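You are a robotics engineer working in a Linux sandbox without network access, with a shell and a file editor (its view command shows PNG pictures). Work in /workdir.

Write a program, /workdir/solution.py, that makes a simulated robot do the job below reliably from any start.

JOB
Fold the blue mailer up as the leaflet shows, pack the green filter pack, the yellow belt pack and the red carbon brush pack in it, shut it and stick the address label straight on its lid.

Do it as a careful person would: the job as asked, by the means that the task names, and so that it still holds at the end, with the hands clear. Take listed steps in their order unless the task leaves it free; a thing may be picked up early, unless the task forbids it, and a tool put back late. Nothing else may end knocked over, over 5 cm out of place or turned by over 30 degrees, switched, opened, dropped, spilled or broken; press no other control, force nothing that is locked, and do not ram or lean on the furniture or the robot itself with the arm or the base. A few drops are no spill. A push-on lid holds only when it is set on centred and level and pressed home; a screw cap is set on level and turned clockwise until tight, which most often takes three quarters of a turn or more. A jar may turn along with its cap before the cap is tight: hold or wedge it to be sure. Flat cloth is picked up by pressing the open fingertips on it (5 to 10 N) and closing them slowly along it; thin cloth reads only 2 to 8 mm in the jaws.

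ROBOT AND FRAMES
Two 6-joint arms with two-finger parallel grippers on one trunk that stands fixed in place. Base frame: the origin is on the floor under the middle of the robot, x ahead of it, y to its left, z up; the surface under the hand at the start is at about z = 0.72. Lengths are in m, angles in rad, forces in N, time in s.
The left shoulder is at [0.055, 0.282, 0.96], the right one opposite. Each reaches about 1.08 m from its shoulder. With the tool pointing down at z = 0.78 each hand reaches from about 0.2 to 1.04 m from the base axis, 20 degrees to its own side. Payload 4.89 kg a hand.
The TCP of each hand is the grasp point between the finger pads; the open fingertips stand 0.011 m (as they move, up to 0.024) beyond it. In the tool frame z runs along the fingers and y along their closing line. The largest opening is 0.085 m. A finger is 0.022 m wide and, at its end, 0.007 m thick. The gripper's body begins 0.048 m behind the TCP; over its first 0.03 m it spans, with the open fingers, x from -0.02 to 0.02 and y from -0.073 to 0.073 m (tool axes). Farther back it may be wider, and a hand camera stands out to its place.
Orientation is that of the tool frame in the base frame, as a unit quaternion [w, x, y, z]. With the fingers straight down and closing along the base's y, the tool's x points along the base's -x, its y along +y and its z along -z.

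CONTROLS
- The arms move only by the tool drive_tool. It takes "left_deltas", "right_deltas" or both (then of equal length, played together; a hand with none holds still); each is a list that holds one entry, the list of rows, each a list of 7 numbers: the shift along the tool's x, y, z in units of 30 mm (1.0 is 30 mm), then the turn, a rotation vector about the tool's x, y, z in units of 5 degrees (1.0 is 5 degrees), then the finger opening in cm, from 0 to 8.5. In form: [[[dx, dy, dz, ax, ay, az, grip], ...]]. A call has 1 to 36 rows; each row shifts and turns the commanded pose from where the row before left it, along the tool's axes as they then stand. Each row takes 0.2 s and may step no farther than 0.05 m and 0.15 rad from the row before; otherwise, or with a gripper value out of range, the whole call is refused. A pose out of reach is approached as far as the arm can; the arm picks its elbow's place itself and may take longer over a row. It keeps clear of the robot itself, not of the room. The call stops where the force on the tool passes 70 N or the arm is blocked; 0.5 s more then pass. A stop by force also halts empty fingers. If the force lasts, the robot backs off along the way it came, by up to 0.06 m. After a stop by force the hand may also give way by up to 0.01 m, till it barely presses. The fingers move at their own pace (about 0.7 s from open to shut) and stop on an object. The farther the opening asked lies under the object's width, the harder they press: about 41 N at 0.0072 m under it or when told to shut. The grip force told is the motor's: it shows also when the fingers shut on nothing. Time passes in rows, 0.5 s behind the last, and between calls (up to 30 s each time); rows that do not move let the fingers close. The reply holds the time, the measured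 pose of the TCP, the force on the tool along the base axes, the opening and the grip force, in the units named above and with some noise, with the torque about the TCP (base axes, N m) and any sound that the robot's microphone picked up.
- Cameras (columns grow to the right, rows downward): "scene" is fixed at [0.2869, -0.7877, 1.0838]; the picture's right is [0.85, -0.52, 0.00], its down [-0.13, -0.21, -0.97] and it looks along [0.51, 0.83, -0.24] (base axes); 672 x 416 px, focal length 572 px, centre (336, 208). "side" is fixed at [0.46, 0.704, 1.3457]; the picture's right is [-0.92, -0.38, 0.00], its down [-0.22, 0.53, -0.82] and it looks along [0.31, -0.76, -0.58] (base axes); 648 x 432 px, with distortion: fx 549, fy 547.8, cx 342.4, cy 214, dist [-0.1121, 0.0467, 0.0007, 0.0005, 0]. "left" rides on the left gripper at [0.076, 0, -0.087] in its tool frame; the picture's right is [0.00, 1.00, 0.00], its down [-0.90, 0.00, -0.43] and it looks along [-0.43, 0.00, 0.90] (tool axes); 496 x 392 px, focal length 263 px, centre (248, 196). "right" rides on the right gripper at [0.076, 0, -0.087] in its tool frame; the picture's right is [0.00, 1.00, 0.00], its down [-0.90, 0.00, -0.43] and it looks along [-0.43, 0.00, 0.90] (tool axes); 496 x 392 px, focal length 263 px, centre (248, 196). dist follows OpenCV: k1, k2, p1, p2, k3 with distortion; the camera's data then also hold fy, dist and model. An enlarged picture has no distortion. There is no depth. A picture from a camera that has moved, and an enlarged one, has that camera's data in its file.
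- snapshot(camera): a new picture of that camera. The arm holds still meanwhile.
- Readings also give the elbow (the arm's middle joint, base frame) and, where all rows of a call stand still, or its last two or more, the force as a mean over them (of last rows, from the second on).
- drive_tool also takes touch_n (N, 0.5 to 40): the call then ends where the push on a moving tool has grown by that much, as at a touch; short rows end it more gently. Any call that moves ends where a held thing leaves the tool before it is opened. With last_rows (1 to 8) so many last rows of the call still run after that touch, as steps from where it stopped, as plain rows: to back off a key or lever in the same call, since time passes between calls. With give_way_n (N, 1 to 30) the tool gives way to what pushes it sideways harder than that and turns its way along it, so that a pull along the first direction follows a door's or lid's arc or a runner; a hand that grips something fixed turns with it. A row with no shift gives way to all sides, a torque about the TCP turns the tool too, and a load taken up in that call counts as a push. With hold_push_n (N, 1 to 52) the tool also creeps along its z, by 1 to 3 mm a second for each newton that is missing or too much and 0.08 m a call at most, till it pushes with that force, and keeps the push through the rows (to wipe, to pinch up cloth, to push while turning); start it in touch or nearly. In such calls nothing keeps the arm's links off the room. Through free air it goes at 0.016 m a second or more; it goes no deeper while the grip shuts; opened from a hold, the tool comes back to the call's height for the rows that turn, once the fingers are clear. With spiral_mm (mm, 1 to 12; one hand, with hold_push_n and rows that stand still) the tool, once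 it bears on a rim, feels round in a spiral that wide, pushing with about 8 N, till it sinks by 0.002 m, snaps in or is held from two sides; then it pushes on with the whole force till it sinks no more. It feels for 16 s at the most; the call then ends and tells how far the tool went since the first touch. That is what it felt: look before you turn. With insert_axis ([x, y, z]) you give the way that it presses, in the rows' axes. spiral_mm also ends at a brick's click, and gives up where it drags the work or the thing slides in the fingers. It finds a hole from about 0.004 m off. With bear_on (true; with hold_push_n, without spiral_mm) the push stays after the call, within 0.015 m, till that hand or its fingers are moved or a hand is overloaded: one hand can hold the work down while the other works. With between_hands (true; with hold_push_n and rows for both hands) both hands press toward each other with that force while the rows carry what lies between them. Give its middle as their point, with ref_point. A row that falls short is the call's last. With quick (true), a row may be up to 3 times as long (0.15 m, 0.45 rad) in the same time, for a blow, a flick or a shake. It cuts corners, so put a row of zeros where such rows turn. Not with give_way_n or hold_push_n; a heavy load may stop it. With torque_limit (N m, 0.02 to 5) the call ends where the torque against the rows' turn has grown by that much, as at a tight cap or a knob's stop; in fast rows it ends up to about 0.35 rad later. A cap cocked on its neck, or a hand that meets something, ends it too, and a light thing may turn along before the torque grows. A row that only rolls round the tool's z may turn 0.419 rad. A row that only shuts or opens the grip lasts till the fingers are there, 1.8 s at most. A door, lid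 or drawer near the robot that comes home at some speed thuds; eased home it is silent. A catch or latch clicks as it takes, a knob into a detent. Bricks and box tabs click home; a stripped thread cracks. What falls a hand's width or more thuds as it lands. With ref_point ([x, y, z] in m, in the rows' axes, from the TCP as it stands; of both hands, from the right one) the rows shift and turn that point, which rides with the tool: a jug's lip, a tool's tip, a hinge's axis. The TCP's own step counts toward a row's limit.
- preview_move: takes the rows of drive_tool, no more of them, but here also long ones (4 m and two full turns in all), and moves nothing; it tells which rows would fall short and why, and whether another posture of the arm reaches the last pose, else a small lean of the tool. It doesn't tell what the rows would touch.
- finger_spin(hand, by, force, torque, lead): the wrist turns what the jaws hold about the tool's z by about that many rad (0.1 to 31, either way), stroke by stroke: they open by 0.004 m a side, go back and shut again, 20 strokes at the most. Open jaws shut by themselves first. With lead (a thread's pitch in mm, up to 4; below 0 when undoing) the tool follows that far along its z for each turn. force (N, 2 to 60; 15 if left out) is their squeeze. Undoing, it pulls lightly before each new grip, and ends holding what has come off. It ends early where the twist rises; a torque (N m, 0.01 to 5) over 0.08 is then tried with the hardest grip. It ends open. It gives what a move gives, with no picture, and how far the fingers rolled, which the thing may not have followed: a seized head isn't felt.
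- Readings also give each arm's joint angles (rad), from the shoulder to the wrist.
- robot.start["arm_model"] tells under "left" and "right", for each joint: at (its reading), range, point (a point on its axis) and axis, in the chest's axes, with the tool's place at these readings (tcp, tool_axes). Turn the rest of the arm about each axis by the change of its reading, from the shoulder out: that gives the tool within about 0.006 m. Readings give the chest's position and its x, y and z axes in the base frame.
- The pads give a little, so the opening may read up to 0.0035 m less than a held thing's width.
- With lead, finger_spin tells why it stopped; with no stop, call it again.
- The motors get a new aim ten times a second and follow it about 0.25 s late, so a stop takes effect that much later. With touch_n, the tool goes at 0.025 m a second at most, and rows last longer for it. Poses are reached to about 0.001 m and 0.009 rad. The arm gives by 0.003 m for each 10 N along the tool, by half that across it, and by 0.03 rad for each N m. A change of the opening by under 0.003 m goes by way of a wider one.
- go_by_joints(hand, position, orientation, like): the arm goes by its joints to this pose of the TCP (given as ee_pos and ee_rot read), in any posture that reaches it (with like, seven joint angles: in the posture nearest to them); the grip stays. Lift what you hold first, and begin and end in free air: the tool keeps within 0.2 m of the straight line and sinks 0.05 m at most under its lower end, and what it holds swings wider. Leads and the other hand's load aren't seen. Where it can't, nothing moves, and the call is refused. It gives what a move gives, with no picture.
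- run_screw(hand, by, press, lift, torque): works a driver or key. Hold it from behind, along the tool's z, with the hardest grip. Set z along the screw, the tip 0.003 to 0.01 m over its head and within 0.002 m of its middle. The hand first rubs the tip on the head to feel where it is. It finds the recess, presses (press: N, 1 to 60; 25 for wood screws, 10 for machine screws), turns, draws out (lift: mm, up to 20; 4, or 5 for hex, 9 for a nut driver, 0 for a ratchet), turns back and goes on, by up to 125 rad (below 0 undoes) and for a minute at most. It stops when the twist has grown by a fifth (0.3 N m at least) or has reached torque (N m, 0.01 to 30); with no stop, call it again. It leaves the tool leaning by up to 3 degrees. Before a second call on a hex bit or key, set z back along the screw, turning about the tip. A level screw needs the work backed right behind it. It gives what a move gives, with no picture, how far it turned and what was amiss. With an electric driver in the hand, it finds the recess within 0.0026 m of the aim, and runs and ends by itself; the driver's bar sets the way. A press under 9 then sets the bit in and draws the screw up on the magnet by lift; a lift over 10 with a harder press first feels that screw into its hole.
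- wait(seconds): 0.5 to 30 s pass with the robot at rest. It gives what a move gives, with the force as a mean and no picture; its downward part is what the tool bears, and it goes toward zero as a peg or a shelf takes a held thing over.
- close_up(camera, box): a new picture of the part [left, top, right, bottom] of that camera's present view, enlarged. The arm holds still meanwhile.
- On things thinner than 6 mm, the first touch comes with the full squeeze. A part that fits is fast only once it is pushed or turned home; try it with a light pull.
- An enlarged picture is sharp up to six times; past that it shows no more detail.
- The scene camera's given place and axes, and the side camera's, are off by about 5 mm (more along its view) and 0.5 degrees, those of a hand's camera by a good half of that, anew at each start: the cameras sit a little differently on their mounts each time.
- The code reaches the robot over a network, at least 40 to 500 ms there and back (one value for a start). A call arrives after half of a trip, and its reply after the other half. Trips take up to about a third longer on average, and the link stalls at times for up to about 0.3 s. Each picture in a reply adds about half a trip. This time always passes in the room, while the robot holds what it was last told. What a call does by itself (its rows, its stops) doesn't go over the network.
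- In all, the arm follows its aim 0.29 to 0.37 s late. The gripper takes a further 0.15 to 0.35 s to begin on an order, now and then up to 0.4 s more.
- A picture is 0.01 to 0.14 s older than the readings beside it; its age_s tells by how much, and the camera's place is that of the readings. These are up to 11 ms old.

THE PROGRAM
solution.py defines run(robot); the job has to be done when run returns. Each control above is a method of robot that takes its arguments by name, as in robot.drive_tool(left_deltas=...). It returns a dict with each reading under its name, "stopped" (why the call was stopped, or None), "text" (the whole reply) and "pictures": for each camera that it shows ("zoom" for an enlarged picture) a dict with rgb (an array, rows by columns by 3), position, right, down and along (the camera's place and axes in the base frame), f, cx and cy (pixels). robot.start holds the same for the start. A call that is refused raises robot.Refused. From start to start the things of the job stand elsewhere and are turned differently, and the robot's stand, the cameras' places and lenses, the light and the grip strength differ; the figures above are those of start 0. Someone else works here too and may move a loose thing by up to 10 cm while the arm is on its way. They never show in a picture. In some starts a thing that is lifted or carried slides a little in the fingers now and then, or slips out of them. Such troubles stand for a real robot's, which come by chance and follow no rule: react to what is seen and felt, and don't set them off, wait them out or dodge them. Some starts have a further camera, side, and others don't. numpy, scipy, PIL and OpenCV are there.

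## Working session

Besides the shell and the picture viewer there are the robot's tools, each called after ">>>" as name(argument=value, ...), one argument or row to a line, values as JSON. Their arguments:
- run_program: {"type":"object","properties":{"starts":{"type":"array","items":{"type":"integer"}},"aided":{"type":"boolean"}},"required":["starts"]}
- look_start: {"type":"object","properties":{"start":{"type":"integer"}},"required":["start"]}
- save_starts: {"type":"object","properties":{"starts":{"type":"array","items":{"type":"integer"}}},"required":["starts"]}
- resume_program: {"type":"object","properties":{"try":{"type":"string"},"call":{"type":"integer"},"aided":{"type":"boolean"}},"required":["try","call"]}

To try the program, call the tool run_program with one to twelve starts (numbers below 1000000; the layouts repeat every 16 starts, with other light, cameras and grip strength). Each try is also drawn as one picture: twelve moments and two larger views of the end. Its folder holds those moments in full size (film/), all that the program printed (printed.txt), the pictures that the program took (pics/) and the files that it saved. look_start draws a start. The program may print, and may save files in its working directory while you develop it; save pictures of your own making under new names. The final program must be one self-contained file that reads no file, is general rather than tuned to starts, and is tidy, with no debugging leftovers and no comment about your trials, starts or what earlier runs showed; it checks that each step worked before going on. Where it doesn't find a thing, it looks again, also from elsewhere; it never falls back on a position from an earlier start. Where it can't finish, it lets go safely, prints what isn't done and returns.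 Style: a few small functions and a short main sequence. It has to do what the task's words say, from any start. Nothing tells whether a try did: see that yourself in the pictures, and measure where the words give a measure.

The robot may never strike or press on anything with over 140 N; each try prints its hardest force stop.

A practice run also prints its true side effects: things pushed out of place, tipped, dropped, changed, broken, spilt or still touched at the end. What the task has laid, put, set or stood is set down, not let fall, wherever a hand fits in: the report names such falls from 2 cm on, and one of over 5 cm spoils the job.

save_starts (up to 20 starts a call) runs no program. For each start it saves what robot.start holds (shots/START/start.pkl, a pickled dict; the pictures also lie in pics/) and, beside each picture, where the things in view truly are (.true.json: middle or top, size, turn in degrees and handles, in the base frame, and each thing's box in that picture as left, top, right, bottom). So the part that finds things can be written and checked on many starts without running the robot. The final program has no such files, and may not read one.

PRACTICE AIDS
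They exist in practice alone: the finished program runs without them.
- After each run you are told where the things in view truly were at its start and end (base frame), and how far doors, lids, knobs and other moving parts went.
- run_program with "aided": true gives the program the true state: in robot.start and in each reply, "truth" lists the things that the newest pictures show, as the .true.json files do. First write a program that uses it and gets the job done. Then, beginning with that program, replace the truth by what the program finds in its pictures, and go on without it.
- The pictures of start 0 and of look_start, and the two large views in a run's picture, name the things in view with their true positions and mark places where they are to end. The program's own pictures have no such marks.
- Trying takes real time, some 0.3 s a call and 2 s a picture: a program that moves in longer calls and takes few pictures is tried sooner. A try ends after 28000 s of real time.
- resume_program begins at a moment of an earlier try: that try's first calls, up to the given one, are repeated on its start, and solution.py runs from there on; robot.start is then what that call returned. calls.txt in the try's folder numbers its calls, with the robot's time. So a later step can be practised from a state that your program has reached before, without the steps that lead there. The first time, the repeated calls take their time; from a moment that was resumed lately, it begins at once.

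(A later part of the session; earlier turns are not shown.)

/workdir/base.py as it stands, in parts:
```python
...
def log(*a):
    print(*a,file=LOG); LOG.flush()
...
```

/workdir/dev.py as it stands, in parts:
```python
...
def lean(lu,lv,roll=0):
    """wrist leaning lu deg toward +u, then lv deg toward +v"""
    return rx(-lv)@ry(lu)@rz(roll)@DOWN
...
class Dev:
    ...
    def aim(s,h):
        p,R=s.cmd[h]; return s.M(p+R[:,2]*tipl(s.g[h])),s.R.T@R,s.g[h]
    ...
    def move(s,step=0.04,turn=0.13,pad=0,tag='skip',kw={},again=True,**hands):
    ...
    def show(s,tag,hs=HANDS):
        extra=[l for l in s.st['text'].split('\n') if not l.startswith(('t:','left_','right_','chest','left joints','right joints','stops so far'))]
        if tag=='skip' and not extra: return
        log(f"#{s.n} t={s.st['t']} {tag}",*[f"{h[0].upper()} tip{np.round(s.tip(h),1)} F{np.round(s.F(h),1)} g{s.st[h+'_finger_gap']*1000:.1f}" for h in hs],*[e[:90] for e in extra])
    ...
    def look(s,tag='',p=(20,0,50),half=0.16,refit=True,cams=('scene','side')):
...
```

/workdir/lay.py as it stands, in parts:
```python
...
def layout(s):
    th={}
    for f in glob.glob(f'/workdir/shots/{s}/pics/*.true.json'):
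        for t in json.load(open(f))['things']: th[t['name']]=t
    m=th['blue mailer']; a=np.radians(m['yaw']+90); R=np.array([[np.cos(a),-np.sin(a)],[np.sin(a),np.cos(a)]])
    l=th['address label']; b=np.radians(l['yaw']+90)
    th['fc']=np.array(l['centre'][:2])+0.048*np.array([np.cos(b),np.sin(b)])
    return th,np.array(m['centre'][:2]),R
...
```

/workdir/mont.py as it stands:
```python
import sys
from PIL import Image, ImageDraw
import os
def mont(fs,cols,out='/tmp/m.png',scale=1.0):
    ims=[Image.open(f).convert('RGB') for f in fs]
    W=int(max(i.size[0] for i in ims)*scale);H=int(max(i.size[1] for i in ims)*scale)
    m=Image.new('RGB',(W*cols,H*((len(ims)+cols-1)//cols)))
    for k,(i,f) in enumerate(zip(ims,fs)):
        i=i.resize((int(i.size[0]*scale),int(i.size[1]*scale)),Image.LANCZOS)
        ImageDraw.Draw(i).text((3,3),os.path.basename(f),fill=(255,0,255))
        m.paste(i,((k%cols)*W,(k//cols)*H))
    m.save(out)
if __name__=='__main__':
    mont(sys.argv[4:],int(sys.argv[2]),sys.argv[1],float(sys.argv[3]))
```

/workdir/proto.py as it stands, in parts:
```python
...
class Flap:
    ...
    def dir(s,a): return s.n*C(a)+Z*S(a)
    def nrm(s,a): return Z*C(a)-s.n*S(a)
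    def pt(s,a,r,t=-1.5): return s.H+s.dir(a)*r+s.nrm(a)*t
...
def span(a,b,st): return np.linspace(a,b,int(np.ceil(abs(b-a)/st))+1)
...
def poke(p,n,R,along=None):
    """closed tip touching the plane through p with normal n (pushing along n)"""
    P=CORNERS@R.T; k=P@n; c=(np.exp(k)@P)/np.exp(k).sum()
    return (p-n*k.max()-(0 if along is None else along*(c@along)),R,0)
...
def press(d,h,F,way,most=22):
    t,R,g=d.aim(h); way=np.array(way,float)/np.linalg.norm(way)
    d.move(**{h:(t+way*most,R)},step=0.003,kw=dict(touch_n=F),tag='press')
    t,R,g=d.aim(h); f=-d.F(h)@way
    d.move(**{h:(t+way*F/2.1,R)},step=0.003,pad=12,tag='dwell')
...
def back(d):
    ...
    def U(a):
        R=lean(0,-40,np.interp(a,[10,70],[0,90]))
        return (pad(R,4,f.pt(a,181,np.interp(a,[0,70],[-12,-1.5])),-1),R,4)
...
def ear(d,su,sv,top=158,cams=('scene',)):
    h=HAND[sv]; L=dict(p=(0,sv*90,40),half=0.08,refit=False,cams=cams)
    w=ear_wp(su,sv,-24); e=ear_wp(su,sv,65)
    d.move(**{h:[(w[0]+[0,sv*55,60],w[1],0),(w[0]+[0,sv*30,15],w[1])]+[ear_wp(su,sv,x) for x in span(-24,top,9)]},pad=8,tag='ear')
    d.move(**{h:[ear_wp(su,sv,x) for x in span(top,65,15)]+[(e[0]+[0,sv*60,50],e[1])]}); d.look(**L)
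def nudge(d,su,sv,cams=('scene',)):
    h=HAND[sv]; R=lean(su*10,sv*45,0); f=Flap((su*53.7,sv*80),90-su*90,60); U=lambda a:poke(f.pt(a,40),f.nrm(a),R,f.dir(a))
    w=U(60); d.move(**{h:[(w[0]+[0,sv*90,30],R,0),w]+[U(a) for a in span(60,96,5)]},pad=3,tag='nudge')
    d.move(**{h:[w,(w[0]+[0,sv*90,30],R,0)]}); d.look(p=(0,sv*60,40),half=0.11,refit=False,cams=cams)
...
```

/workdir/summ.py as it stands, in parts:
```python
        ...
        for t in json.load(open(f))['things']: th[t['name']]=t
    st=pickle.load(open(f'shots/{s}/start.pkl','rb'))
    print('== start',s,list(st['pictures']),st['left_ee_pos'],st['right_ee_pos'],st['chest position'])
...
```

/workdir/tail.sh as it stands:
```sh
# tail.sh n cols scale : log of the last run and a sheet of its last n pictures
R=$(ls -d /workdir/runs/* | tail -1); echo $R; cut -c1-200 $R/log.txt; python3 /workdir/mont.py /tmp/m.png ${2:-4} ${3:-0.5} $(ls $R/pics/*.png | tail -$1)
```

View /workdir/start0/pics/000_scene.png

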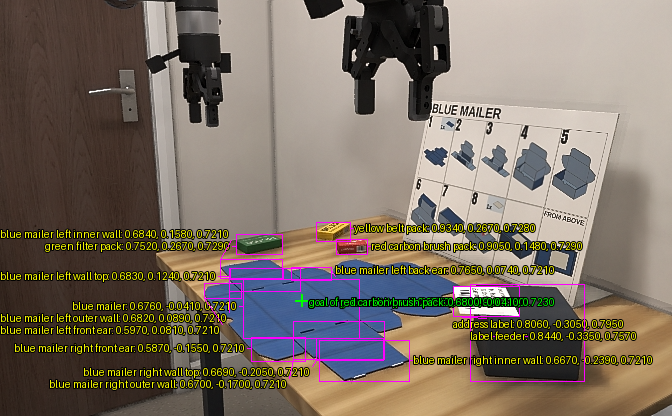

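View /workdir/ortho0.png

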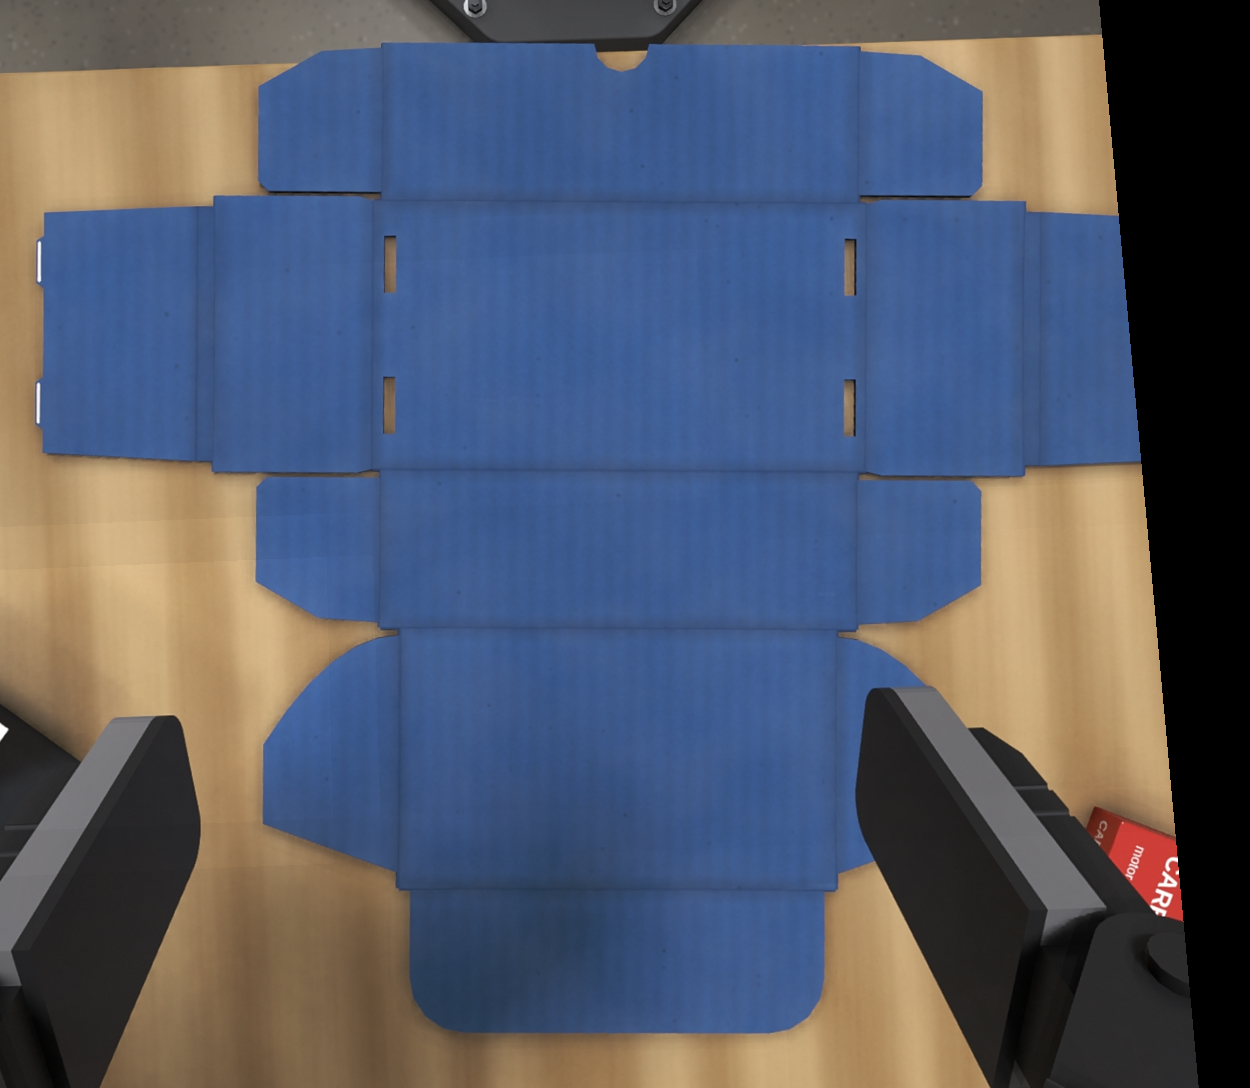

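```bash
cd /workdir && cat runs/026_start0/log.txt; cat runs/019_start0/log.txt; cat runs/021_start0/log.txt; ls runs/026_start0; cat shots/0/pics/*scene*.true.json 2>/dev/null | head -c 3000; ls shots/0 shots/0/pics
```

```text
#20 t=45.1 press R tip[ -1.4 -33.9  33.5] F[-8.7  0.5  3. ] g42.6
   #21 ANG  (bw~1) FW=141 LFE=-12 RFE=-12 | base [4. 0. 1.] -91.0 0 real 7
   (held thing left) stopped in row 3 (left hand): the held t
#27 t=59.7 hold L tip[-12.9  18.3   4.9] F[-2.3  1.3 24.4] g82.4
   #28 ANG  (bw~1) FW=81 | base [3. 0. 1.] -91.0 0 real 25
   lost 0:5.1 3:6.8 8:5.0 15:3.4 25:0.3
#6 t=11.7 hold L tip[63.1 19.7  8.9] F[-4.  -1.5 25.2] g67.1
#7 t=16.2 down R tip[-104.2  -34.     0.9] F[-0.5  0.6 -0.4] g40.2
#8 t=17.5 level R tip[-104.6  -34.2    3.6] F[-0.7  0.5 -0.8] g40.2
#9 t=20.6 push R tip[-92.2 -35.2   3. ] F[-9.4 -1.9  0.8] g41.4
      a=0 rr=54.5 radial 9.4 tangential -0.8
#10 t=23.5 lift 10 R tip[-90.7 -35.4  11.9] F[-10.1  -2.1  -1.8] g41.4
      a=10 rr=53.5 radial 9.7 tangential 3.5
#11 t=29.4 lift 42 R tip[-76.  -35.   42.7] F[-9.2 -1.9  1.7] g41.4
#13 t=32.6 in R tip[-99.2 -35.9  21.5] F[-0.9  1.  -0.1] g39.8
#14 t=37.1 arc R tip[-10.2 -34.1  56.6] F[-2.3 -0.2  2.7] g40.3
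   #15 ANG  FW=122 | base [4. 0. 1.] -92.0 0 real 66
#16 t=38.8 arc R tip[ -6.3 -33.8  53.1] F[-2.5 -1.6  2.5] g40.3
   #17 ANG  FW=128 | base [4. 0. 1.] -92.0 0 real 71
#18 t=40.5 arc R tip[ -3.9 -33.8  49.8] F[-1.3  0.6  2.6] g40.3
   #19 ANG  FW=133 | base [4. 0. 1.] -92.0 0 real 75
#23 t=135.2 arc R tip[-58.3 -34.9  61.2] F[-0.8 -0.5 -0.1] g39.7
   #25 ANG  FW=79 | base [4. 0. 1.] -92.0 0 real 224
   (held thing left) stopped in row 3 (left hand): the held t
#29 t=146.4 hold L tip[-17.4  18.7   4.8] F[ 0.5  2.1 23.5] g82.8
   #30 ANG  FW=79 | base [3. 0. 1.] -92.0 0 real 237
#31 t=149.8 down R tip[ 195.4 -111.9    2.8] F[ 0.2 -0.1  4.7] g40.3
#32 t=152.2 push R tip[ 186.6 -113.2    2.8] F[10.6 -1.9  2.6] g41.5
      a=0 rr=151.3 radial 10.6 tangential -2.6
#33 t=154.2 lift 3 R tip[ 187.  -113.2   10.5] F[ 3.7 -0.2 -0.3] g40.4
      a=3 rr=154.6 radial 3.7 tangential 0.5
#34 t=156.8 lift 8 R tip[ 185.4 -112.8   24.7] F[ 4.3 -4.1 -0.6] g40.7
      a=8 rr=153.4 radial 4.2 tangential 1.2
#35 t=159.4 lift 14 R tip[ 181.7 -112.9   39.5] F[ 6.4 -2.6  0.7] g40.7
      a=14 rr=152.6 radial 6.4 tangential 0.9
#36 t=162.2 lift 20 R tip[ 177.6 -112.9   54.6] F[ 4.1 -2.  -1. ] g40.7
      a=20 rr=153.2 radial 3.5 tangential 2.3
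#37 t=165.1 lift 27 R tip[ 169.  -112.8   72.8] F[ 4.9 -1.5  0.6] g40.7
      a=27 rr=151.8 radial 4.6 tangential 1.7
#38 t=168.0 lift 34 R tip[ 159.  -112.7   89.8] F[ 4.5 -1.9  1. ] g40.7
   #39 ANG  BW=26 FW=79 L=12 RWg=6 | base [-0. -0.  1.] -92.0 0 real 270
   #41 ANG  BW=6 FW=79 | base [-0. -0.  1.] -92.0 0 real 273
#42 t=174.1 in R tip[232.  -57.9  20.4] F[-1.  -1.1  0.2] g40.4
#43 t=176.4 arc R tip[203.  -59.9  96.5] F[-0.8 -0.6 -1.3] g40.4
   #44 ANG  BW=25 FW=79 L=9 | base [1. 0. 1.] -91.0 0 real 16
#45 t=181.3 arc R tip[ -3.9 -73.7 178.4] F[ 0.3 -0.2  1.6] g40.4
   #46 ANG  BW=97 FW=79 L=9 | base [1. 1. 1.] -91.0 0 real 29
   #48 ANG  BW=43 FW=79 | base [1. 1. 1.] -91.0 0 real 37
   (held thing left) stopped in row 3 (left hand): the held t
#52 t=193.6 hold L tip[ -0.9 194.9   9. ] F[-3.9 -2.  28.7] g66.6
   #53 ANG  (bw~45) (fw~76) | base [1. 1. 2.] -91.0 0 real 52
#54 t=198.9 arc R tip[  1.1 -72.9 181.1] F[ 0.3 -1.1  1.3] g40.7
   #55 ANG  (bw~98) (fw~79) L=6 | base [0. 0. 4.] -91.0 2 real 65
#56 t=201.8 arc R tip[-107.3  -73.6  116.8] F[ 1.9 -2.2  0.6] g40.7
   #57 ANG  (fw~79) L=11 LBE=-3 | base [0. 0. 5.] -91.0 2 real 73
   #62 ANG  (bw~79) (fw~79) | base [0. 0. 2.] -91.0 0 real 103
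calls.txt
film
film.png
log.txt
pics
printed.txt
solution.py
state.pkl
{"time_s": 0.0, "things": [{"name": "blue mailer", "centre": [0.676, -0.041, 0.721], "size": [0.196, 0.107, 0.003], "yaw": -92.0, "tilt": 0, "foot_top_z": [0.72, 0.723], "box": [243, 279, 359, 338]}, {"name": "green filter pack", "centre": [0.752, 0.267, 0.729], "size": [0.082, 0.05, 0.018], "yaw": -176.0, "tilt": 0, "foot_top_z": [0.72, 0.738], "box": [236, 234, 282, 254]}, {"name": "blue mailer inside", "top": [0.68, -0.041, 0.723], "size": [0.152, 0.08], "yaw": -92.0}, {"name": "yellow belt pack", "centre": [0.934, 0.267, 0.728], "size": [0.086, 0.042, 0.017], "yaw": 32.0, "tilt": 0, "foot_top_z": [0.72, 0.737], "box": [316, 222, 350, 241]}, {"name": "red carbon brush pack", "centre": [0.905, 0.148, 0.729], "size": [0.058, 0.036, 0.018], "yaw": -23.0, "tilt": 0, "foot_top_z": [0.72, 0.738], "box": [336, 239, 367, 254]}, {"name": "address label", "centre": [0.806, -0.305, 0.795], "size": [0.09, 0.07, 0.0], "yaw": -128.0, "tilt": 0, "foot_top_z": [0.795, 0.796], "box": [453, 286, 519, 316]}, {"name": "blue mailer left inner wall", "centre": [0.684, 0.158, 0.721], "handles": [[0.686, 0.182, 0.721]], "moves": "turns", "axis": [1.0, -0.04, 0.0], "pivot": [0.683, 0.127, 0.721], "now": 0.0, "shut_open": [90.0, 0.0], "box": [220, 259, 282, 278]}, {"name": "blue mailer left wall top", "centre": [0.683, 0.124, 0.721], "moves": "turns", "axis": [1.0, -0.04, 0.0], "pivot": [0.683, 0.121, 0.721], "now": 0.0, "shut_open": [90.0, 0.0], "box": [230, 268, 283, 279]}, {"name": "blue mailer left outer wall", "centre": [0.682, 0.089, 0.721], "moves": "turns", "axis": [1.0, -0.04, 0.0], "pivot": [0.68, 0.058, 0.721], "now": -0.0, "shut_open": [90.0, 0.0], "box": [229, 268, 300, 291]}, {"name": "blue mailer left front ear",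 "centre": [0.597, 0.081, 0.721], "handles": [[0.602, 0.099, 0.721]], "moves": "turns", "axis": [1.0, -0.04, 0.0], "pivot": [0.594, 0.058, 0.721], "now": -0.0, "shut_open": [90.0, 0.0], "box": [204, 283, 241, 298]}, {"name": "blue mailer right inner wall", "centre": [0.667, -0.239, 0.721], "handles": [[0.666, -0.263, 0.721]], "moves": "turns", "axis": [-1.0, 0.04, 0.0], "pivot": [0.669, -0.208, 0.721], "now": 0.0, "shut_open": [90.0, 0.0], "box": [319, 340, 409, 381]}, {"name": "blue mailer right wall top", "centre": [0.669, -0.205, 0.721], "moves": "turns", "axis": [-1.0, 0.04, 0.0], "pivot": [0.669, -0.202, 0.721], "now": 0.0, "shut_open": [90.0, 0.0], "box": [316, 338, 383, 360]}, {"name": "blue mailer left back ear", "centre": [0.765, 0.074, 0.721], "handles": [[0.761, 0.092, 0.721]], "moves": "turns", "axis": [1.0, -0.04, 0.0], "pivot": [0.766, 0.051, 0.721], "now": 0.0, "shut_open": [90.0, 0.0], "box": [291, 267, 331, 280]}, {"name": "label feeder", "centre": [0.844, -0.335, 0.757], "size": [0.12, 0.118, 0.075], "yaw": -128.0, "tilt": 0, "foot_top_z": [0.72, 0.795], "box": [470, 284, 584, 381]}, {"name": "blue mailer right outer wall", "centre": [0.67, -0.17, 0.721], "moves": "turns", "axis": [-1.0, 0.04, 0.0], "pivot": [0.672, -0.139, 0.72shots/0:
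pics
start.pkl

shots/0/pics:
000_left.json
000_left.png
000_left.true.json
000_right.json
000_right.png
000_right.true.json
000_scene.json
000_scene.png
000_scene.true.json
000_side.json
000_side.png
000_side.true.json
```

```bash
cd /workdir && cat >> proto.py <<'EOF'
def overpress(d,h,f,U,a,torque,r,L):
    """press on along the arc till the torque about the crease is reached"""
    rep=[]
    for k in range(5):
        F=-d.F(h)@f.nrm(min(a,146)); rep.append(f'{a:.0f}:{F:.1f}')
        if F*r/1000>torque*0.93: break
        b=a+np.clip((torque*1000/r-F)/0.9,2,12)
        d.move(**{h:[U(x) for x in span(a,b,2)]},pad=3); a=b
    d.move(**{h:U(a)},pad=8); log('   press',*rep,np.round(d.F(h),1)); d.look(**L)
    return a
def front3(d,h='right',v=20):
    f=Flap((-53.7,v),180,63); R=lean(-35,-15,0); U=lambda a,r=52:poke(f.pt(a,r),f.nrm(a),R,f.dir(a)); L=dict(p=(-20,0,30),half=0.11,**SC)
    w=U(60); d.move(**{h:[(w[0]+[-20,-30,60],R,0),w]+[U(a) for a in span(60,140,7)]},pad=2,tag='over')
    a=overpress(d,h,f,U,140,0.8,52,L)
    d.move(**{h:[U(x) for x in span(a,72,10)]+[(w[0]+[-20,-60,60],R,0)]}); d.look(**L)
def back3(d):
    R=lean(10,-45,0); L=dict(p=(20,-40,60),half=0.13,**SC)
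    f=Flap((53.7,-70),0,181); U=lambda a,r=181,v=0:poke(f.pt(a,r)+[0,v,0],f.nrm(a),R,f.dir(a))
    w=U(62,v=-50)
    d.move(right=[(np.array([-40,-200,200.]),R,0),(w[0]+[0,-60,20],R,0),w]+[U(a) for a in span(62,130,6)]+[U(132,r,np.interp(r,[58,140],[40,0])) for r in span(181,58,15)]+[U(140,58,40)],pad=2,tag='over'); d.look(**L)
    V=lambda a:U(a,58,40)
    a=overpress(d,'right',f,V,140,0.8,58,L)
    w=U(74,40,-12); d.move(right=[V(x) for x in span(a,128,8)]+[U(128,40,-12)]+[U(a,40,-12) for a in span(128,74,8)]+[(w[0]+[25,-80,10],R)]); d.look(**{**L,'cams':('scene','side')})
EOF
cat > solution.py <<'EOF'
exec(open('/workdir/dev.py').read()); exec(open('/workdir/proto.py').read())
def run(robot):
    d=Dev(robot,(21,62)); d.show('start')
    t,R,g=d.aim('right'); d.move(right=[(t+[0,-90,30],R,0),(np.array([-100,-170,200.]),lean(-35,-15,0),0)])
    front3(d); back3(d)
EOF
python3 - <<'EOF'
import pickle,numpy as np
h=pickle.load(open('/workdir/runs/021_start0/state.pkl','rb'))
s=pickle.loads(h[62]); print(s['O'],s['g'],[ (k,np.round(s['R'].T@(v[0]-s['O'])*1000)) for k,v in s['cmd'].items()]); print(np.round(s['R'].T@s['cmd']['right'][1],2))
EOF
```

```text
[ 0.66182399 -0.03824536  0.72      ] {'left': 6.5, 'right': 4} [('left', array([  3., 204.,  12.])), ('right', array([  97., -120.,  227.]))]
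[[-0.   -1.    0.  ]
 [-0.77  0.    0.64]
 [-0.64  0.   -0.77]]
```

>>> resume_program(
  try="021_start0",
  call=62,
  aided=true,
)

```text
start 0: the program ran to its end; ended at 263 s after 20 calls; force stops 0; side effects: spares mailer left inner is still touched; post label is still touched; picture: runs/027_start0/film.png
truly, at the start (base frame, m): blue mailer middle [0.676, -0.041, 0.721], turned -92.0 degrees; green filter pack middle [0.752, 0.267, 0.729], turned -176.0 degrees; blue mailer inside top [0.68, -0.041, 0.723], turned -92.0 degrees; yellow belt pack middle [0.934, 0.267, 0.728], turned 32.0 degrees; red carbon brush pack middle [0.905, 0.148, 0.729], turned -23.0 degrees; address label middle [0.806, -0.305, 0.795], turned -128.0 degrees; blue mailer left inner wall middle [0.684, 0.158, 0.721], turned to 0.0 degrees (shut 90.0, open 0.0); blue mailer left wall top middle [0.683, 0.124, 0.721], turned to 0.0 degrees (shut 90.0, open 0.0); blue mailer left outer wall middle [0.682, 0.089, 0.721], turned to -0.0 degrees (shut 90.0, open 0.0); blue mailer left front ear middle [0.597, 0.081, 0.721], turned to -0.0 degrees (shut 90.0, open 0.0); blue mailer right inner wall middle [0.667, -0.239, 0.721], turned to 0.0 degrees (shut 90.0, open 0.0); blue mailer right wall top middle [0.669, -0.205, 0.721], turned to 0.0 degrees (shut 90.0, open 0.0); blue mailer left back ear middle [0.765, 0.074, 0.721], turned to 0.0 degrees (shut 90.0, open 0.0); label feeder middle [0.844, -0.335, 0.757], turned -128.0 degrees; blue mailer right outer wall middle [0.67, -0.17, 0.721], turned to -0.0 degrees (shut 90.0, open 0.0); blue mailer right front ear middle [0.587, -0.155, 0.721], turned to -0.0 degrees (shut 90.0, open 0.0)
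truly, at the end (base frame, m): blue mailer middle [0.677, -0.036, 0.722], turned -87.0 degrees; green filter pack middle [0.752, 0.267, 0.729], turned -176.0 degrees; blue mailer inside top [0.681, -0.036, 0.723], turned -87.0 degrees; yellow belt pack middle [0.934, 0.267, 0.728], turned 32.0 degrees; red carbon brush pack middle [0.905, 0.148, 0.729], turned -23.0 degrees; address label middle [0.808, -0.318, 0.796], turned -124.0 degrees; blue mailer left inner wall middle [0.667, 0.162, 0.721], turned to 0.8 degrees (shut 90.0, open 0.0); blue mailer left wall top middle [0.669, 0.128, 0.721], turned to -0.3 degrees (shut 90.0, open 0.0); blue mailer right back ear middle [0.742, -0.151, 0.751], turned to -11.1 degrees (shut 90.0, open 0.0); blue mailer left outer wall middle [0.67, 0.093, 0.722], turned to -0.6 degrees (shut 90.0, open 0.0); blue mailer right inner wall middle [0.688, -0.235, 0.723], turned to -0.0 degrees (shut 90.0, open 0.0); blue mailer right wall top middle [0.686, -0.201, 0.722], turned to -0.0 degrees (shut 90.0, open 0.0); blue mailer right lid wing middle [0.739, -0.144, 0.837], turned to 0.1 degrees (shut 90.0, open 0.0); blue mailer left back ear middle [0.732, 0.084, 0.752], turned to -15.4 degrees (shut 90.0, open 0.0); blue mailer right outer wall middle [0.684, -0.166, 0.722], turned to 0.8 degrees (shut 90.0, open 0.0); blue mailer left front ear middle [0.606, 0.078, 0.75], turned to -12.7 degrees (shut 90.0, open 0.0)
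truly, parts that move: blue mailer left inner wall turns from 90 (shut) to 0 (open) degrees: 0 at the start, 0 to 0.8 on the way, 0.8 at the end; blue mailer left wall top turns from 90 (shut) to 0 (open) degrees: 0 at the start, -0.7 to 0 on the way, -0.3 at the end; blue mailer left outer wall turns from 90 (shut) to 0 (open) degrees: -0 at the start, -0.6 to -0 on the way, -0.6 at the end; blue mailer left front ear turns from 90 (shut) to 0 (open) degrees: -0 at the start, -29.5 to -0 on the way, -12.7 at the end; blue mailer right inner wall turns from 90 (shut) to 0 (open) degrees: 0 at the start, 0 to 0 on the way, -0 at the end; blue mailer right wall top turns from 90 (shut) to 0 (open) degrees: 0 at the start, 0 to 0 on the way, -0 at the end; blue mailer left back ear turns from 90 (shut) to 0 (open) degrees: 0 at the start, -35.3 to 0 on the way, -15.4 at the end; blue mailer right outer wall turns from 90 (shut) to 0 (open) degrees: -0 at the start, -0 to 0.8 on the way, 0.8 at the end
```

```bash
cd /workdir && ./tail.sh 6 3 0.6
```

```text
/workdir/runs/027_start0
#62 t=216.4 start L tip[  2.4 194.3   9. ] F[-3.6 -0.5 27.6] g66.6 R tip[  97.6 -106.1  208.8] F[ 0.  -0.7  0.4] g40.0
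#64 t=226.0 over R tip[-25.9  20.4  32.7] F[-4.   0.6  2.2] g0.0
   press 140:4.3 152:6.4 162:12.8 165:13.0 167:16.1 [-6.7 -0.3 15. ]
   #70 ANG  BW=77 FW=149 LFE=-30 RFE=-30 | base [16.  2.  1.] -87.0 0 real 49
   #72 ANG  BW=77 FW=88 LFE=-13 RFE=-13 | base [16.  2.  2.] -87.0 0 real 58
#74 t=251.2 over R tip[ 21.1 -30.8  47.2] F[ 3.1 -3.7 10.2] g0.0
   #75 ANG  BW=143 FW=88 L=10 LBE=-12 RBE=-12 RFE=-13 | base [16.  2.  1.] -87.0 0 real 79
   press 140:9.8 144:10.1 149:13.0 [ 4.2 -1.6 10.6]
   #79 ANG  BW=150 FW=78 L=3 LBE=-35 RBE=-35 | base [16.  2.  1.] -87.0 0 real 95
   #82 ANG  LBE=-15 LFE=-13 RBE=-11 | base [15.  2.  2.] -87.0 0 real 108
```

View /tmp/m.png

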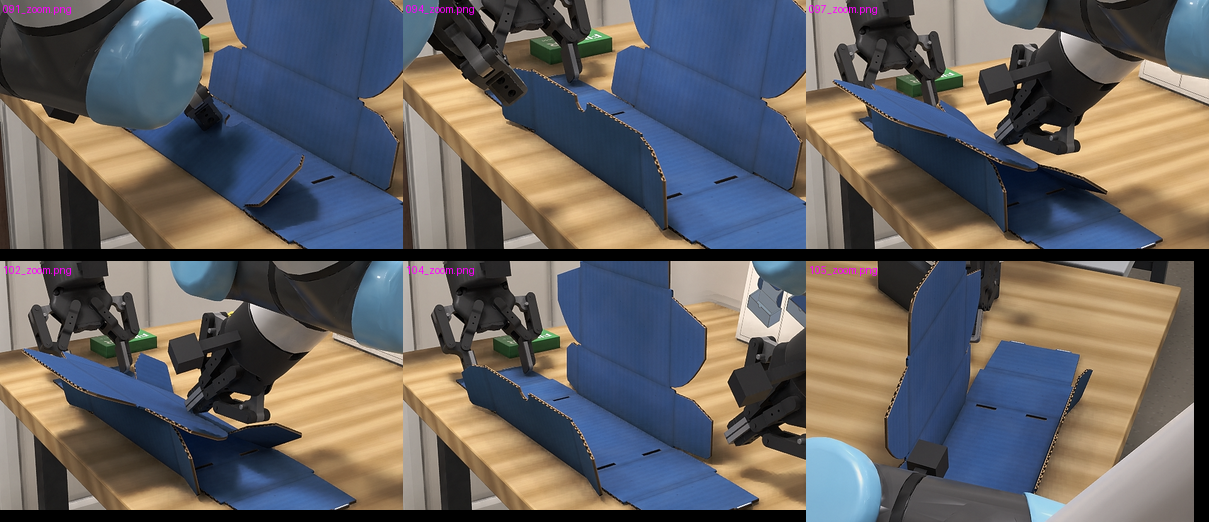

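```bash
cd /workdir
cat > solution.py <<'EOF'
exec(open('/workdir/dev.py').read()); exec(open('/workdir/proto.py').read())
def run(robot):
    d=Dev(robot,(27,82)); d.show('start')
    t,R,g=d.aim('right'); d.move(right=[(t+[-30,20,60],R,0),(np.array([-20,-170,120.]),lean(0,-45,0),0)])
    d.look(p=(0,-40,40),half=0.13)
    ear(d,-1,-1,162); ear(d,1,-1,162)
    nudge(d,-1,-1); nudge(d,1,-1,('scene','side'))
EOF
```

```text
(no output)
```

>>> resume_program(
  try="027_start0",
  call=82,
  aided=true,
)

```text
start 0: the program ran to its end; ended at 300 s after 16 calls; force stops 0; side effects: spares mailer left inner is still touched; post label is still touched; picture: runs/028_start0/film.png
truly, at the start (base frame, m): blue mailer middle [0.676, -0.041, 0.721], turned -92.0 degrees; green filter pack middle [0.752, 0.267, 0.729], turned -176.0 degrees; blue mailer inside top [0.68, -0.041, 0.723], turned -92.0 degrees; yellow belt pack middle [0.934, 0.267, 0.728], turned 32.0 degrees; red carbon brush pack middle [0.905, 0.148, 0.729], turned -23.0 degrees; address label middle [0.806, -0.305, 0.795], turned -128.0 degrees; blue mailer left inner wall middle [0.684, 0.158, 0.721], turned to 0.0 degrees (shut 90.0, open 0.0); blue mailer left wall top middle [0.683, 0.124, 0.721], turned to 0.0 degrees (shut 90.0, open 0.0); blue mailer left outer wall middle [0.682, 0.089, 0.721], turned to -0.0 degrees (shut 90.0, open 0.0); blue mailer left front ear middle [0.597, 0.081, 0.721], turned to -0.0 degrees (shut 90.0, open 0.0); blue mailer right inner wall middle [0.667, -0.239, 0.721], turned to 0.0 degrees (shut 90.0, open 0.0); blue mailer right wall top middle [0.669, -0.205, 0.721], turned to 0.0 degrees (shut 90.0, open 0.0); blue mailer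 left back ear middle [0.765, 0.074, 0.721], turned to 0.0 degrees (shut 90.0, open 0.0); label feeder middle [0.844, -0.335, 0.757], turned -128.0 degrees; blue mailer right outer wall middle [0.67, -0.17, 0.721], turned to -0.0 degrees (shut 90.0, open 0.0); blue mailer right front ear middle [0.587, -0.155, 0.721], turned to -0.0 degrees (shut 90.0, open 0.0)
truly, at the end (base frame, m): blue mailer middle [0.66, -0.004, 0.722], turned -91.0 degrees; green filter pack middle [0.752, 0.267, 0.729], turned -176.0 degrees; blue mailer inside top [0.664, -0.004, 0.723], turned -91.0 degrees; yellow belt pack middle [0.934, 0.267, 0.728], turned 32.0 degrees; red carbon brush pack middle [0.905, 0.148, 0.729], turned -23.0 degrees; address label middle [0.827, -0.315, 0.797], turned -130.0 degrees; blue mailer left wall top middle [0.662, 0.161, 0.721], turned to -0.3 degrees (shut 90.0, open 0.0); blue mailer left inner wall middle [0.662, 0.195, 0.721], turned to 0.3 degrees (shut 90.0, open 0.0); blue mailer left outer wall middle [0.662, 0.126, 0.721], turned to 0.2 degrees (shut 90.0, open 0.0); blue mailer left back ear middle [0.725, 0.113, 0.75], turned to -15.3 degrees (shut 90.0, open 0.0); blue mailer left front ear middle [0.6, 0.115, 0.751], turned to -12.1 degrees (shut 90.0, open 0.0); blue mailer right lid wing middle [0.719, -0.112, 0.838], turned to 24.9 degrees (shut 90.0, open 0.0); blue mailer right back ear middle [0.698, -0.113, 0.755], turned to 52.8 degrees (shut 90.0, open 0.0); blue mailer right inner wall middle [0.658, -0.203, 0.722], turned to 1.0 degrees (shut 90.0, open 0.0); blue mailer left lid wing middle [0.731, 0.106, 0.835], turned to 0.1 degrees (shut 90.0, open 0.0); blue mailer right wall top middle [0.659, -0.169, 0.722], turned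 to 0.9 degrees (shut 90.0, open 0.0)
truly, parts that move: blue mailer left inner wall turns from 90 (shut) to 0 (open) degrees: 0 at the start, 0 to 0.9 on the way, 0.3 at the end; blue mailer left wall top turns from 90 (shut) to 0 (open) degrees: 0 at the start, -0.9 to 0 on the way, -0.3 at the end; blue mailer left outer wall turns from 90 (shut) to 0 (open) degrees: -0 at the start, -0.6 to 1.9 on the way, 0.2 at the end; blue mailer left front ear turns from 90 (shut) to 0 (open) degrees: -0 at the start, -29.5 to -0 on the way, -12.1 at the end; blue mailer right inner wall turns from 90 (shut) to 0 (open) degrees: 0 at the start, 0 to 1 on the way, 1 at the end; blue mailer right wall top turns from 90 (shut) to 0 (open) degrees: 0 at the start, 0 to 0.9 on the way, 0.9 at the end; blue mailer left back ear turns from 90 (shut) to 0 (open) degrees: 0 at the start, -35.3 to 0 on the way, -15.3 at the end; blue mailer right outer wall turns from 90 (shut) to 0 (open) degrees: -0 at the start, -2.8 to 0.8 on the way, -1 at the end
```

```bash
cd /workdir && ./tail.sh 6 3 0.6
```

```text
/workdir/runs/028_start0
#82 t=262.4 start L tip[  3.6 193.7   9. ] F[-0.9 -3.7 28.5] g67.0 R tip[  96.8 -159.8   34.7] F[-7.5  3.7 -0.4] g0.0
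   #85 ANG  LBE=-15 LFE=-13 RFE=-13 | base [15.  2.  2.] -87.0 0 real 120
#86 t=272.5 ear R tip[-34.4 -62.8  13.1] F[1.2 0.3 0.9] g0.1
   #88 ANG  LBE=-15 LFE=-13 RFE=94 | base [3. 2. 2.] -86.0 0 real 142
#89 t=283.1 ear R tip[ 31.  -65.7  14. ] F[ 0.3 -7.   0.8] g0.1
   #91 ANG  LBE=-15 LFE=-12 RBE=53 RWg=25 | base [-15.  33.   2.] -91.0 0 real 166
#92 t=291.9 nudge R tip[-64.6 -79.5  41.2] F[-0.3  0.6 -0.3] g0.1
   #94 ANG  LBE=-15 LFE=-12 RFE=93 | base [-15.  33.   2.] -91.0 0 real 176
#95 t=298.3 nudge R tip[ 59.9 -79.6  41.3] F[-0.5  0.9 -0.1] g0.1
   #98 ANG  LBE=-15 LFE=-12 RBE=53 RWg=25 | base [-15.  33.   2.] -91.0 0 real 191
```

View /tmp/m.png

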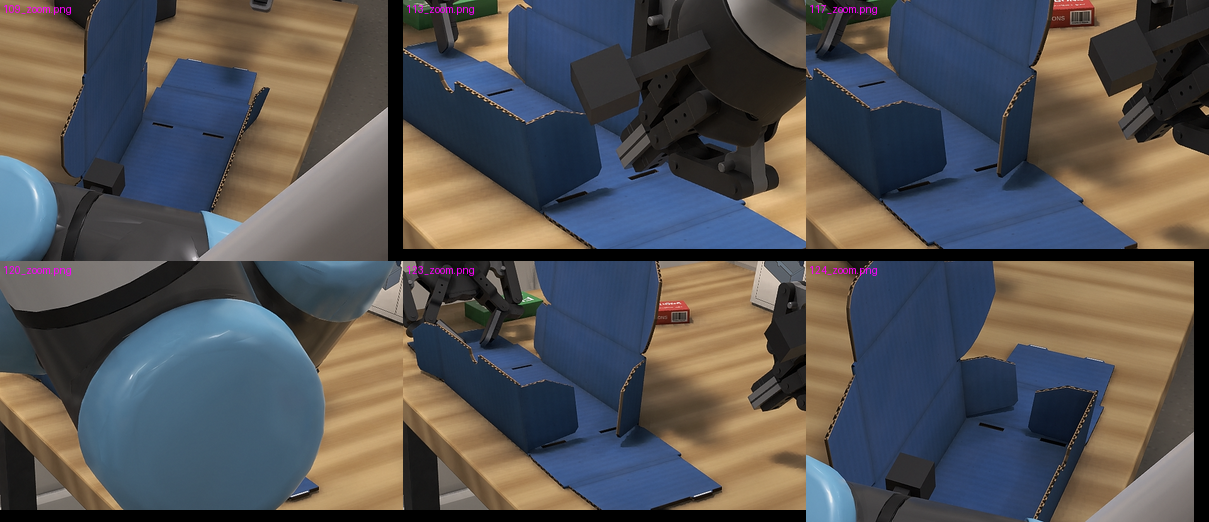

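```bash
cd /workdir && cat lay.py kin.py && python3 lay.py; python3 - <<'EOF'
import pickle,json
s=pickle.load(open('/workdir/shots/0/start.pkl','rb'))
print(s.keys()); print(json.dumps(s['arm_model'],default=str)[:2500])
EOF
```

```text
import json,glob,numpy as np
def layout(s):
    th={}
    for f in glob.glob(f'/workdir/shots/{s}/pics/*.true.json'):
        for t in json.load(open(f))['things']: th[t['name']]=t
    m=th['blue mailer']; a=np.radians(m['yaw']+90); R=np.array([[np.cos(a),-np.sin(a)],[np.sin(a),np.cos(a)]])
    l=th['address label']; b=np.radians(l['yaw']+90)
    th['fc']=np.array(l['centre'][:2])+0.048*np.array([np.cos(b),np.sin(b)])
    return th,np.array(m['centre'][:2]),R
if __name__=='__main__':
  for s in range(16):
    th,O,R=layout(s); y=th['blue mailer']['yaw']
    f=lambda c:(R.T@(np.array(c[:2])-O)*1000).round().astype(int)
    print(s,O,int(y+90),'feeder',f(th['fc']),int(th['address label']['yaw']-y),*[f(th[n]['centre']) for n in ('green filter pack','yellow belt pack','red carbon brush pack')])
import numpy as np, pickle
from scipy.spatial.transform import Rotation as Rot
from scipy.optimize import least_squares
AM=pickle.load(open('/workdir/shots/0/start.pkl','rb'))['arm_model']
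J=[0,1,3,4,5,6]
def fk(h,q,full=False):
    m=AM[h]; R=np.eye(3); t=np.zeros(3); pts=[]
    for k,j in enumerate(J):
        a=np.array(m['axis'][j]); a/=np.linalg.norm(a); p=np.array(m['point'][j])
        pts.append(R@p+t+[0,0,.96])
        Rj=Rot.from_rotvec(a*(q[k]-m['at'][j])).as_matrix()
        t=R@(p-Rj@p)+t; R=R@Rj
    P=R@np.array(m['tcp'])+t+[0,0,.96]; Rt=R@np.array(m['tool_axes']).T
    return (P,Rt,pts) if full else (P,Rt)
def ik(h,P,R,q0=None):
    m=AM[h]; q0=np.array([m['at'][j] for j in J]) if q0 is None else q0
    lo=[m['range'][j][0] for j in J]; hi=[m['range'][j][1] for j in J]
    def f(q):
        p,r=fk(h,q); return np.r_[p-P,0.3*Rot.from_matrix(r@R.T).as_rotvec()]
    s=least_squares(f,np.clip(q0,np.array(lo)+1e-4,np.array(hi)-1e-4),bounds=(lo,hi)); return s.x,np.linalg.norm(s.fun)
0 [ 0.676 -0.041] -2 feeder [ 178 -288] -36 [ 65 310] [247 317] [222 197]
1 [ 0.741 -0.013] 21 feeder [ 125 -305] -31 [ 85 282] [210 169] [242 245]
2 [0.745 0.058] -37 feeder [ 323 -209] 32 [-152  276] [ 21 263] [171 212]
3 [0.711 0.025] -24 feeder [ 350 -183] 20 [-93 274] [154 426] [154 260]
4 [ 0.684 -0.075] 6 feeder [ 251 -333] -10 [ 39 327] [189 319] [257 186]
5 [ 0.717 -0.102] 0 feeder [ 173 -225] 37 [192 266] [-55 355] [251 163]
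6 [0.751 0.047] -38 feeder [ 311 -158] 59 [-244  128] [-105  318] [  0 298]
7 [0.695 0.059] 10 feeder [ -10 -297] 3 [ 85 334] [211 321] [129 229]
8 [0.763 0.055] -6 feeder [ 322 -261] 17 [-42 368] [250 351] [176 248]
9 [ 0.727 -0.053] -9 feeder [ 278 -290] 22 [-30 302] [116 321] [252 186]
10 [0.719 0.02 ] -19 feeder [ 424 -219] 5 [ 31 328] [162 330] [126 225]
11 [ 0.648 -0.106] 13 feeder [ 280 -246] 28 [-124  291] [ 97 437] [113 319]
12 [ 0.576 -0.161] 33 feeder [ 253 -233] -5 [236 313] [138 214] [-86 290]
13 [ 0.757 -0.003] -11 feeder [ 240 -251] 3 [-98 262] [113 340] [-78 361]
14 [0.732 0.098] 16 feeder [  -9 -333] -39 [224 277] [ 33 345] [145 191]
15 [ 0.713 -0.056] 11 feeder [ 126 -368] -11 [111 256] [326 262] [323 137]
dict_keys(['stopped', 'text', 't', 'left_ee_pos', 'left_ee_rot', 'left_ft_force', 'left_ft_torque', 'left_finger_gap', 'left_gripper_force', 'left_joint angles', 'left_elbow', 'right_ee_pos', 'right_ee_rot', 'right_ft_force', 'right_ft_torque', 'right_finger_gap', 'right_gripper_force', 'right_joint angles', 'right_elbow', 'chest position', 'chest axes', 'pictures', 'arm_model'])
{"left": {"at": [0.03857, 0.29461, 0.0, 1.62141, 1.91602, 1.5708, 0.03822], "range": [[-2.96706, 2.96706], [-1.65806, 1.95477], [0.0, 0.0], [0.03491, 2.86234], [-1.15192, 4.76475], [-2.96706, 2.96706], [-3.05433, 3.05433]], "point": [[0.06, 0.42, 0.0], [0.0547, 0.2821, 0.0], [0.0547, 0.2821, 0.0], [0.183, 0.4082, 0.4067], [0.5516, 0.394, 0.2741], [0.5467, 0.2671, 0.2741], [0.6466, 0.2632, 0.174]], "axis": [[0.0, 0.0, -1.0], [0.0386, 0.9993, 0.0], [0.0, 0.0, 0.0], [0.0386, 0.9993, 0.0], [-0.0386, -0.9993, 0.0], [0.9993, -0.0386, 0.0], [0.0, 0.0001, 1.0]], "slides": [false, false, false, false, false, false, false], "tcp": [0.6466, 0.2632, 0.032], "tool_axes": [[-1.0, 0.0004, 0.0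], [0.0004, 1.0, -0.0001], [0.0, -0.0001, -1.0]]}, "right": {"at": [-0.03211, 0.24417, 0.0, 1.54409, 1.78844, 1.57097, -0.03159], "range": [[-2.96706, 2.96706], [-1.65806, 1.95477], [0.0, 0.0], [0.03491, 2.86234], [-1.15192, 4.76475], [-2.96706, 2.96706], [-3.05433, 3.05433]], "point": [[0.06, -0.42, 0.0], [0.0644, -0.2821, 0.0], [0.0644, -0.2821, 0.0], [0.1629, -0.4163, 0.4124], [0.5455, -0.4286, 0.3278], [0.5496, -0.3016, 0.3278], [0.6495, -0.3048, 0.2278]], "axis": [[0.0, 0.0, 1.0], [0.032, 0.9995, 0.0], [0.0, 0.0, 0.0], [0.032, 0.9995, 0.0], [-0.032, -0.9995, 0.0], [-0.9995, 0.032, 0.0], [0.0, -0.0001, -1.0]], "slides": [false, false, false, false, false, false, false], "tcp": [0.6495, -0.3049, 0.0857], "tool_axes": [[-1.0, 0.0004, 0.0], [0.0004, 1.0, -0.0001], [0.0, -0.0001, -1.0]]}}
```

```bash
cd /workdir && cat > top.py <<'EOF'
import pickle,numpy as np,cv2,sys
from lay import layout
def ortho(cam,xs,ys,z=0.72):
    X,Y=np.meshgrid(xs,ys,indexing='ij'); P=np.stack([X,Y,0*X+z],-1)-np.array(cam['position'])
    d=P@np.array(cam['along']); a=P@np.array(cam['right'])/d; b=P@np.array(cam['down'])/d
    if cam.get('dist') is not None and len(cam['dist']):
        k1,k2=cam['dist'][:2]; r=a*a+b*b; k=1+k1*r+k2*r*r; a,b=a*k,b*k
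    u=cam['cx']+cam['f']*a; v=cam['cy']+cam.get('fy',cam['f'])*b
    H,W=cam['rgb'].shape[:2]; ok=(d>0)&(u>=0)&(u<W-1)&(v>=0)&(v<H-1)
    return cv2.remap(cam['rgb'],u.astype('f4'),v.astype('f4'),cv2.INTER_LINEAR),ok
if __name__=='__main__':
    xs=np.arange(1.35,0.3,-0.003); ys=np.arange(0.65,-0.65,-0.003); tiles=[]
    for s in range(16):
        st=pickle.load(open(f'shots/{s}/start.pkl','rb')); im=np.zeros((len(xs),len(ys),3),'u1')
        for c in ('scene','side'):
            if c in st['pictures']:
                a,ok=ortho(st['pictures'][c],xs,ys); im[ok]=a[ok]
        im=np.ascontiguousarray(im[...,::-1]); th,O,R=layout(s)
        px=lambda p:(int((0.65-p[1])/0.003),int((1.35-p[0])/0.003))
        def box(c,yaw,sz,col):
            a=np.radians(yaw); M=np.array([[np.cos(a),-np.sin(a)],[np.sin(a),np.cos(a)]])
            cv2.polylines(im,[np.array([px(np.array(c[:2])+M@(np.array(k)*sz[:2])/2) for k in((1,1),(1,-1),(-1,-1),(-1,1))])],True,col,1)
        box(th['fc'],th['address label']['yaw'],np.array([.12,.118]),(0,0,255)); box(th['address label']['centre'],th['address label']['yaw'],np.array([.09,.07]),(255,255,255))
        cv2.putText(im,f"{s} {'side' if 'side' in st['pictures'] else ''}",(5,20),0,0.6,(255,0,255),2); tiles.append(im)
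    cv2.imwrite('/tmp/m.png',np.vstack([np.hstack(tiles[i:i+4]) for i in range(0,16,4)]))
EOF
python3 top.py
```

```text
(no output)
```

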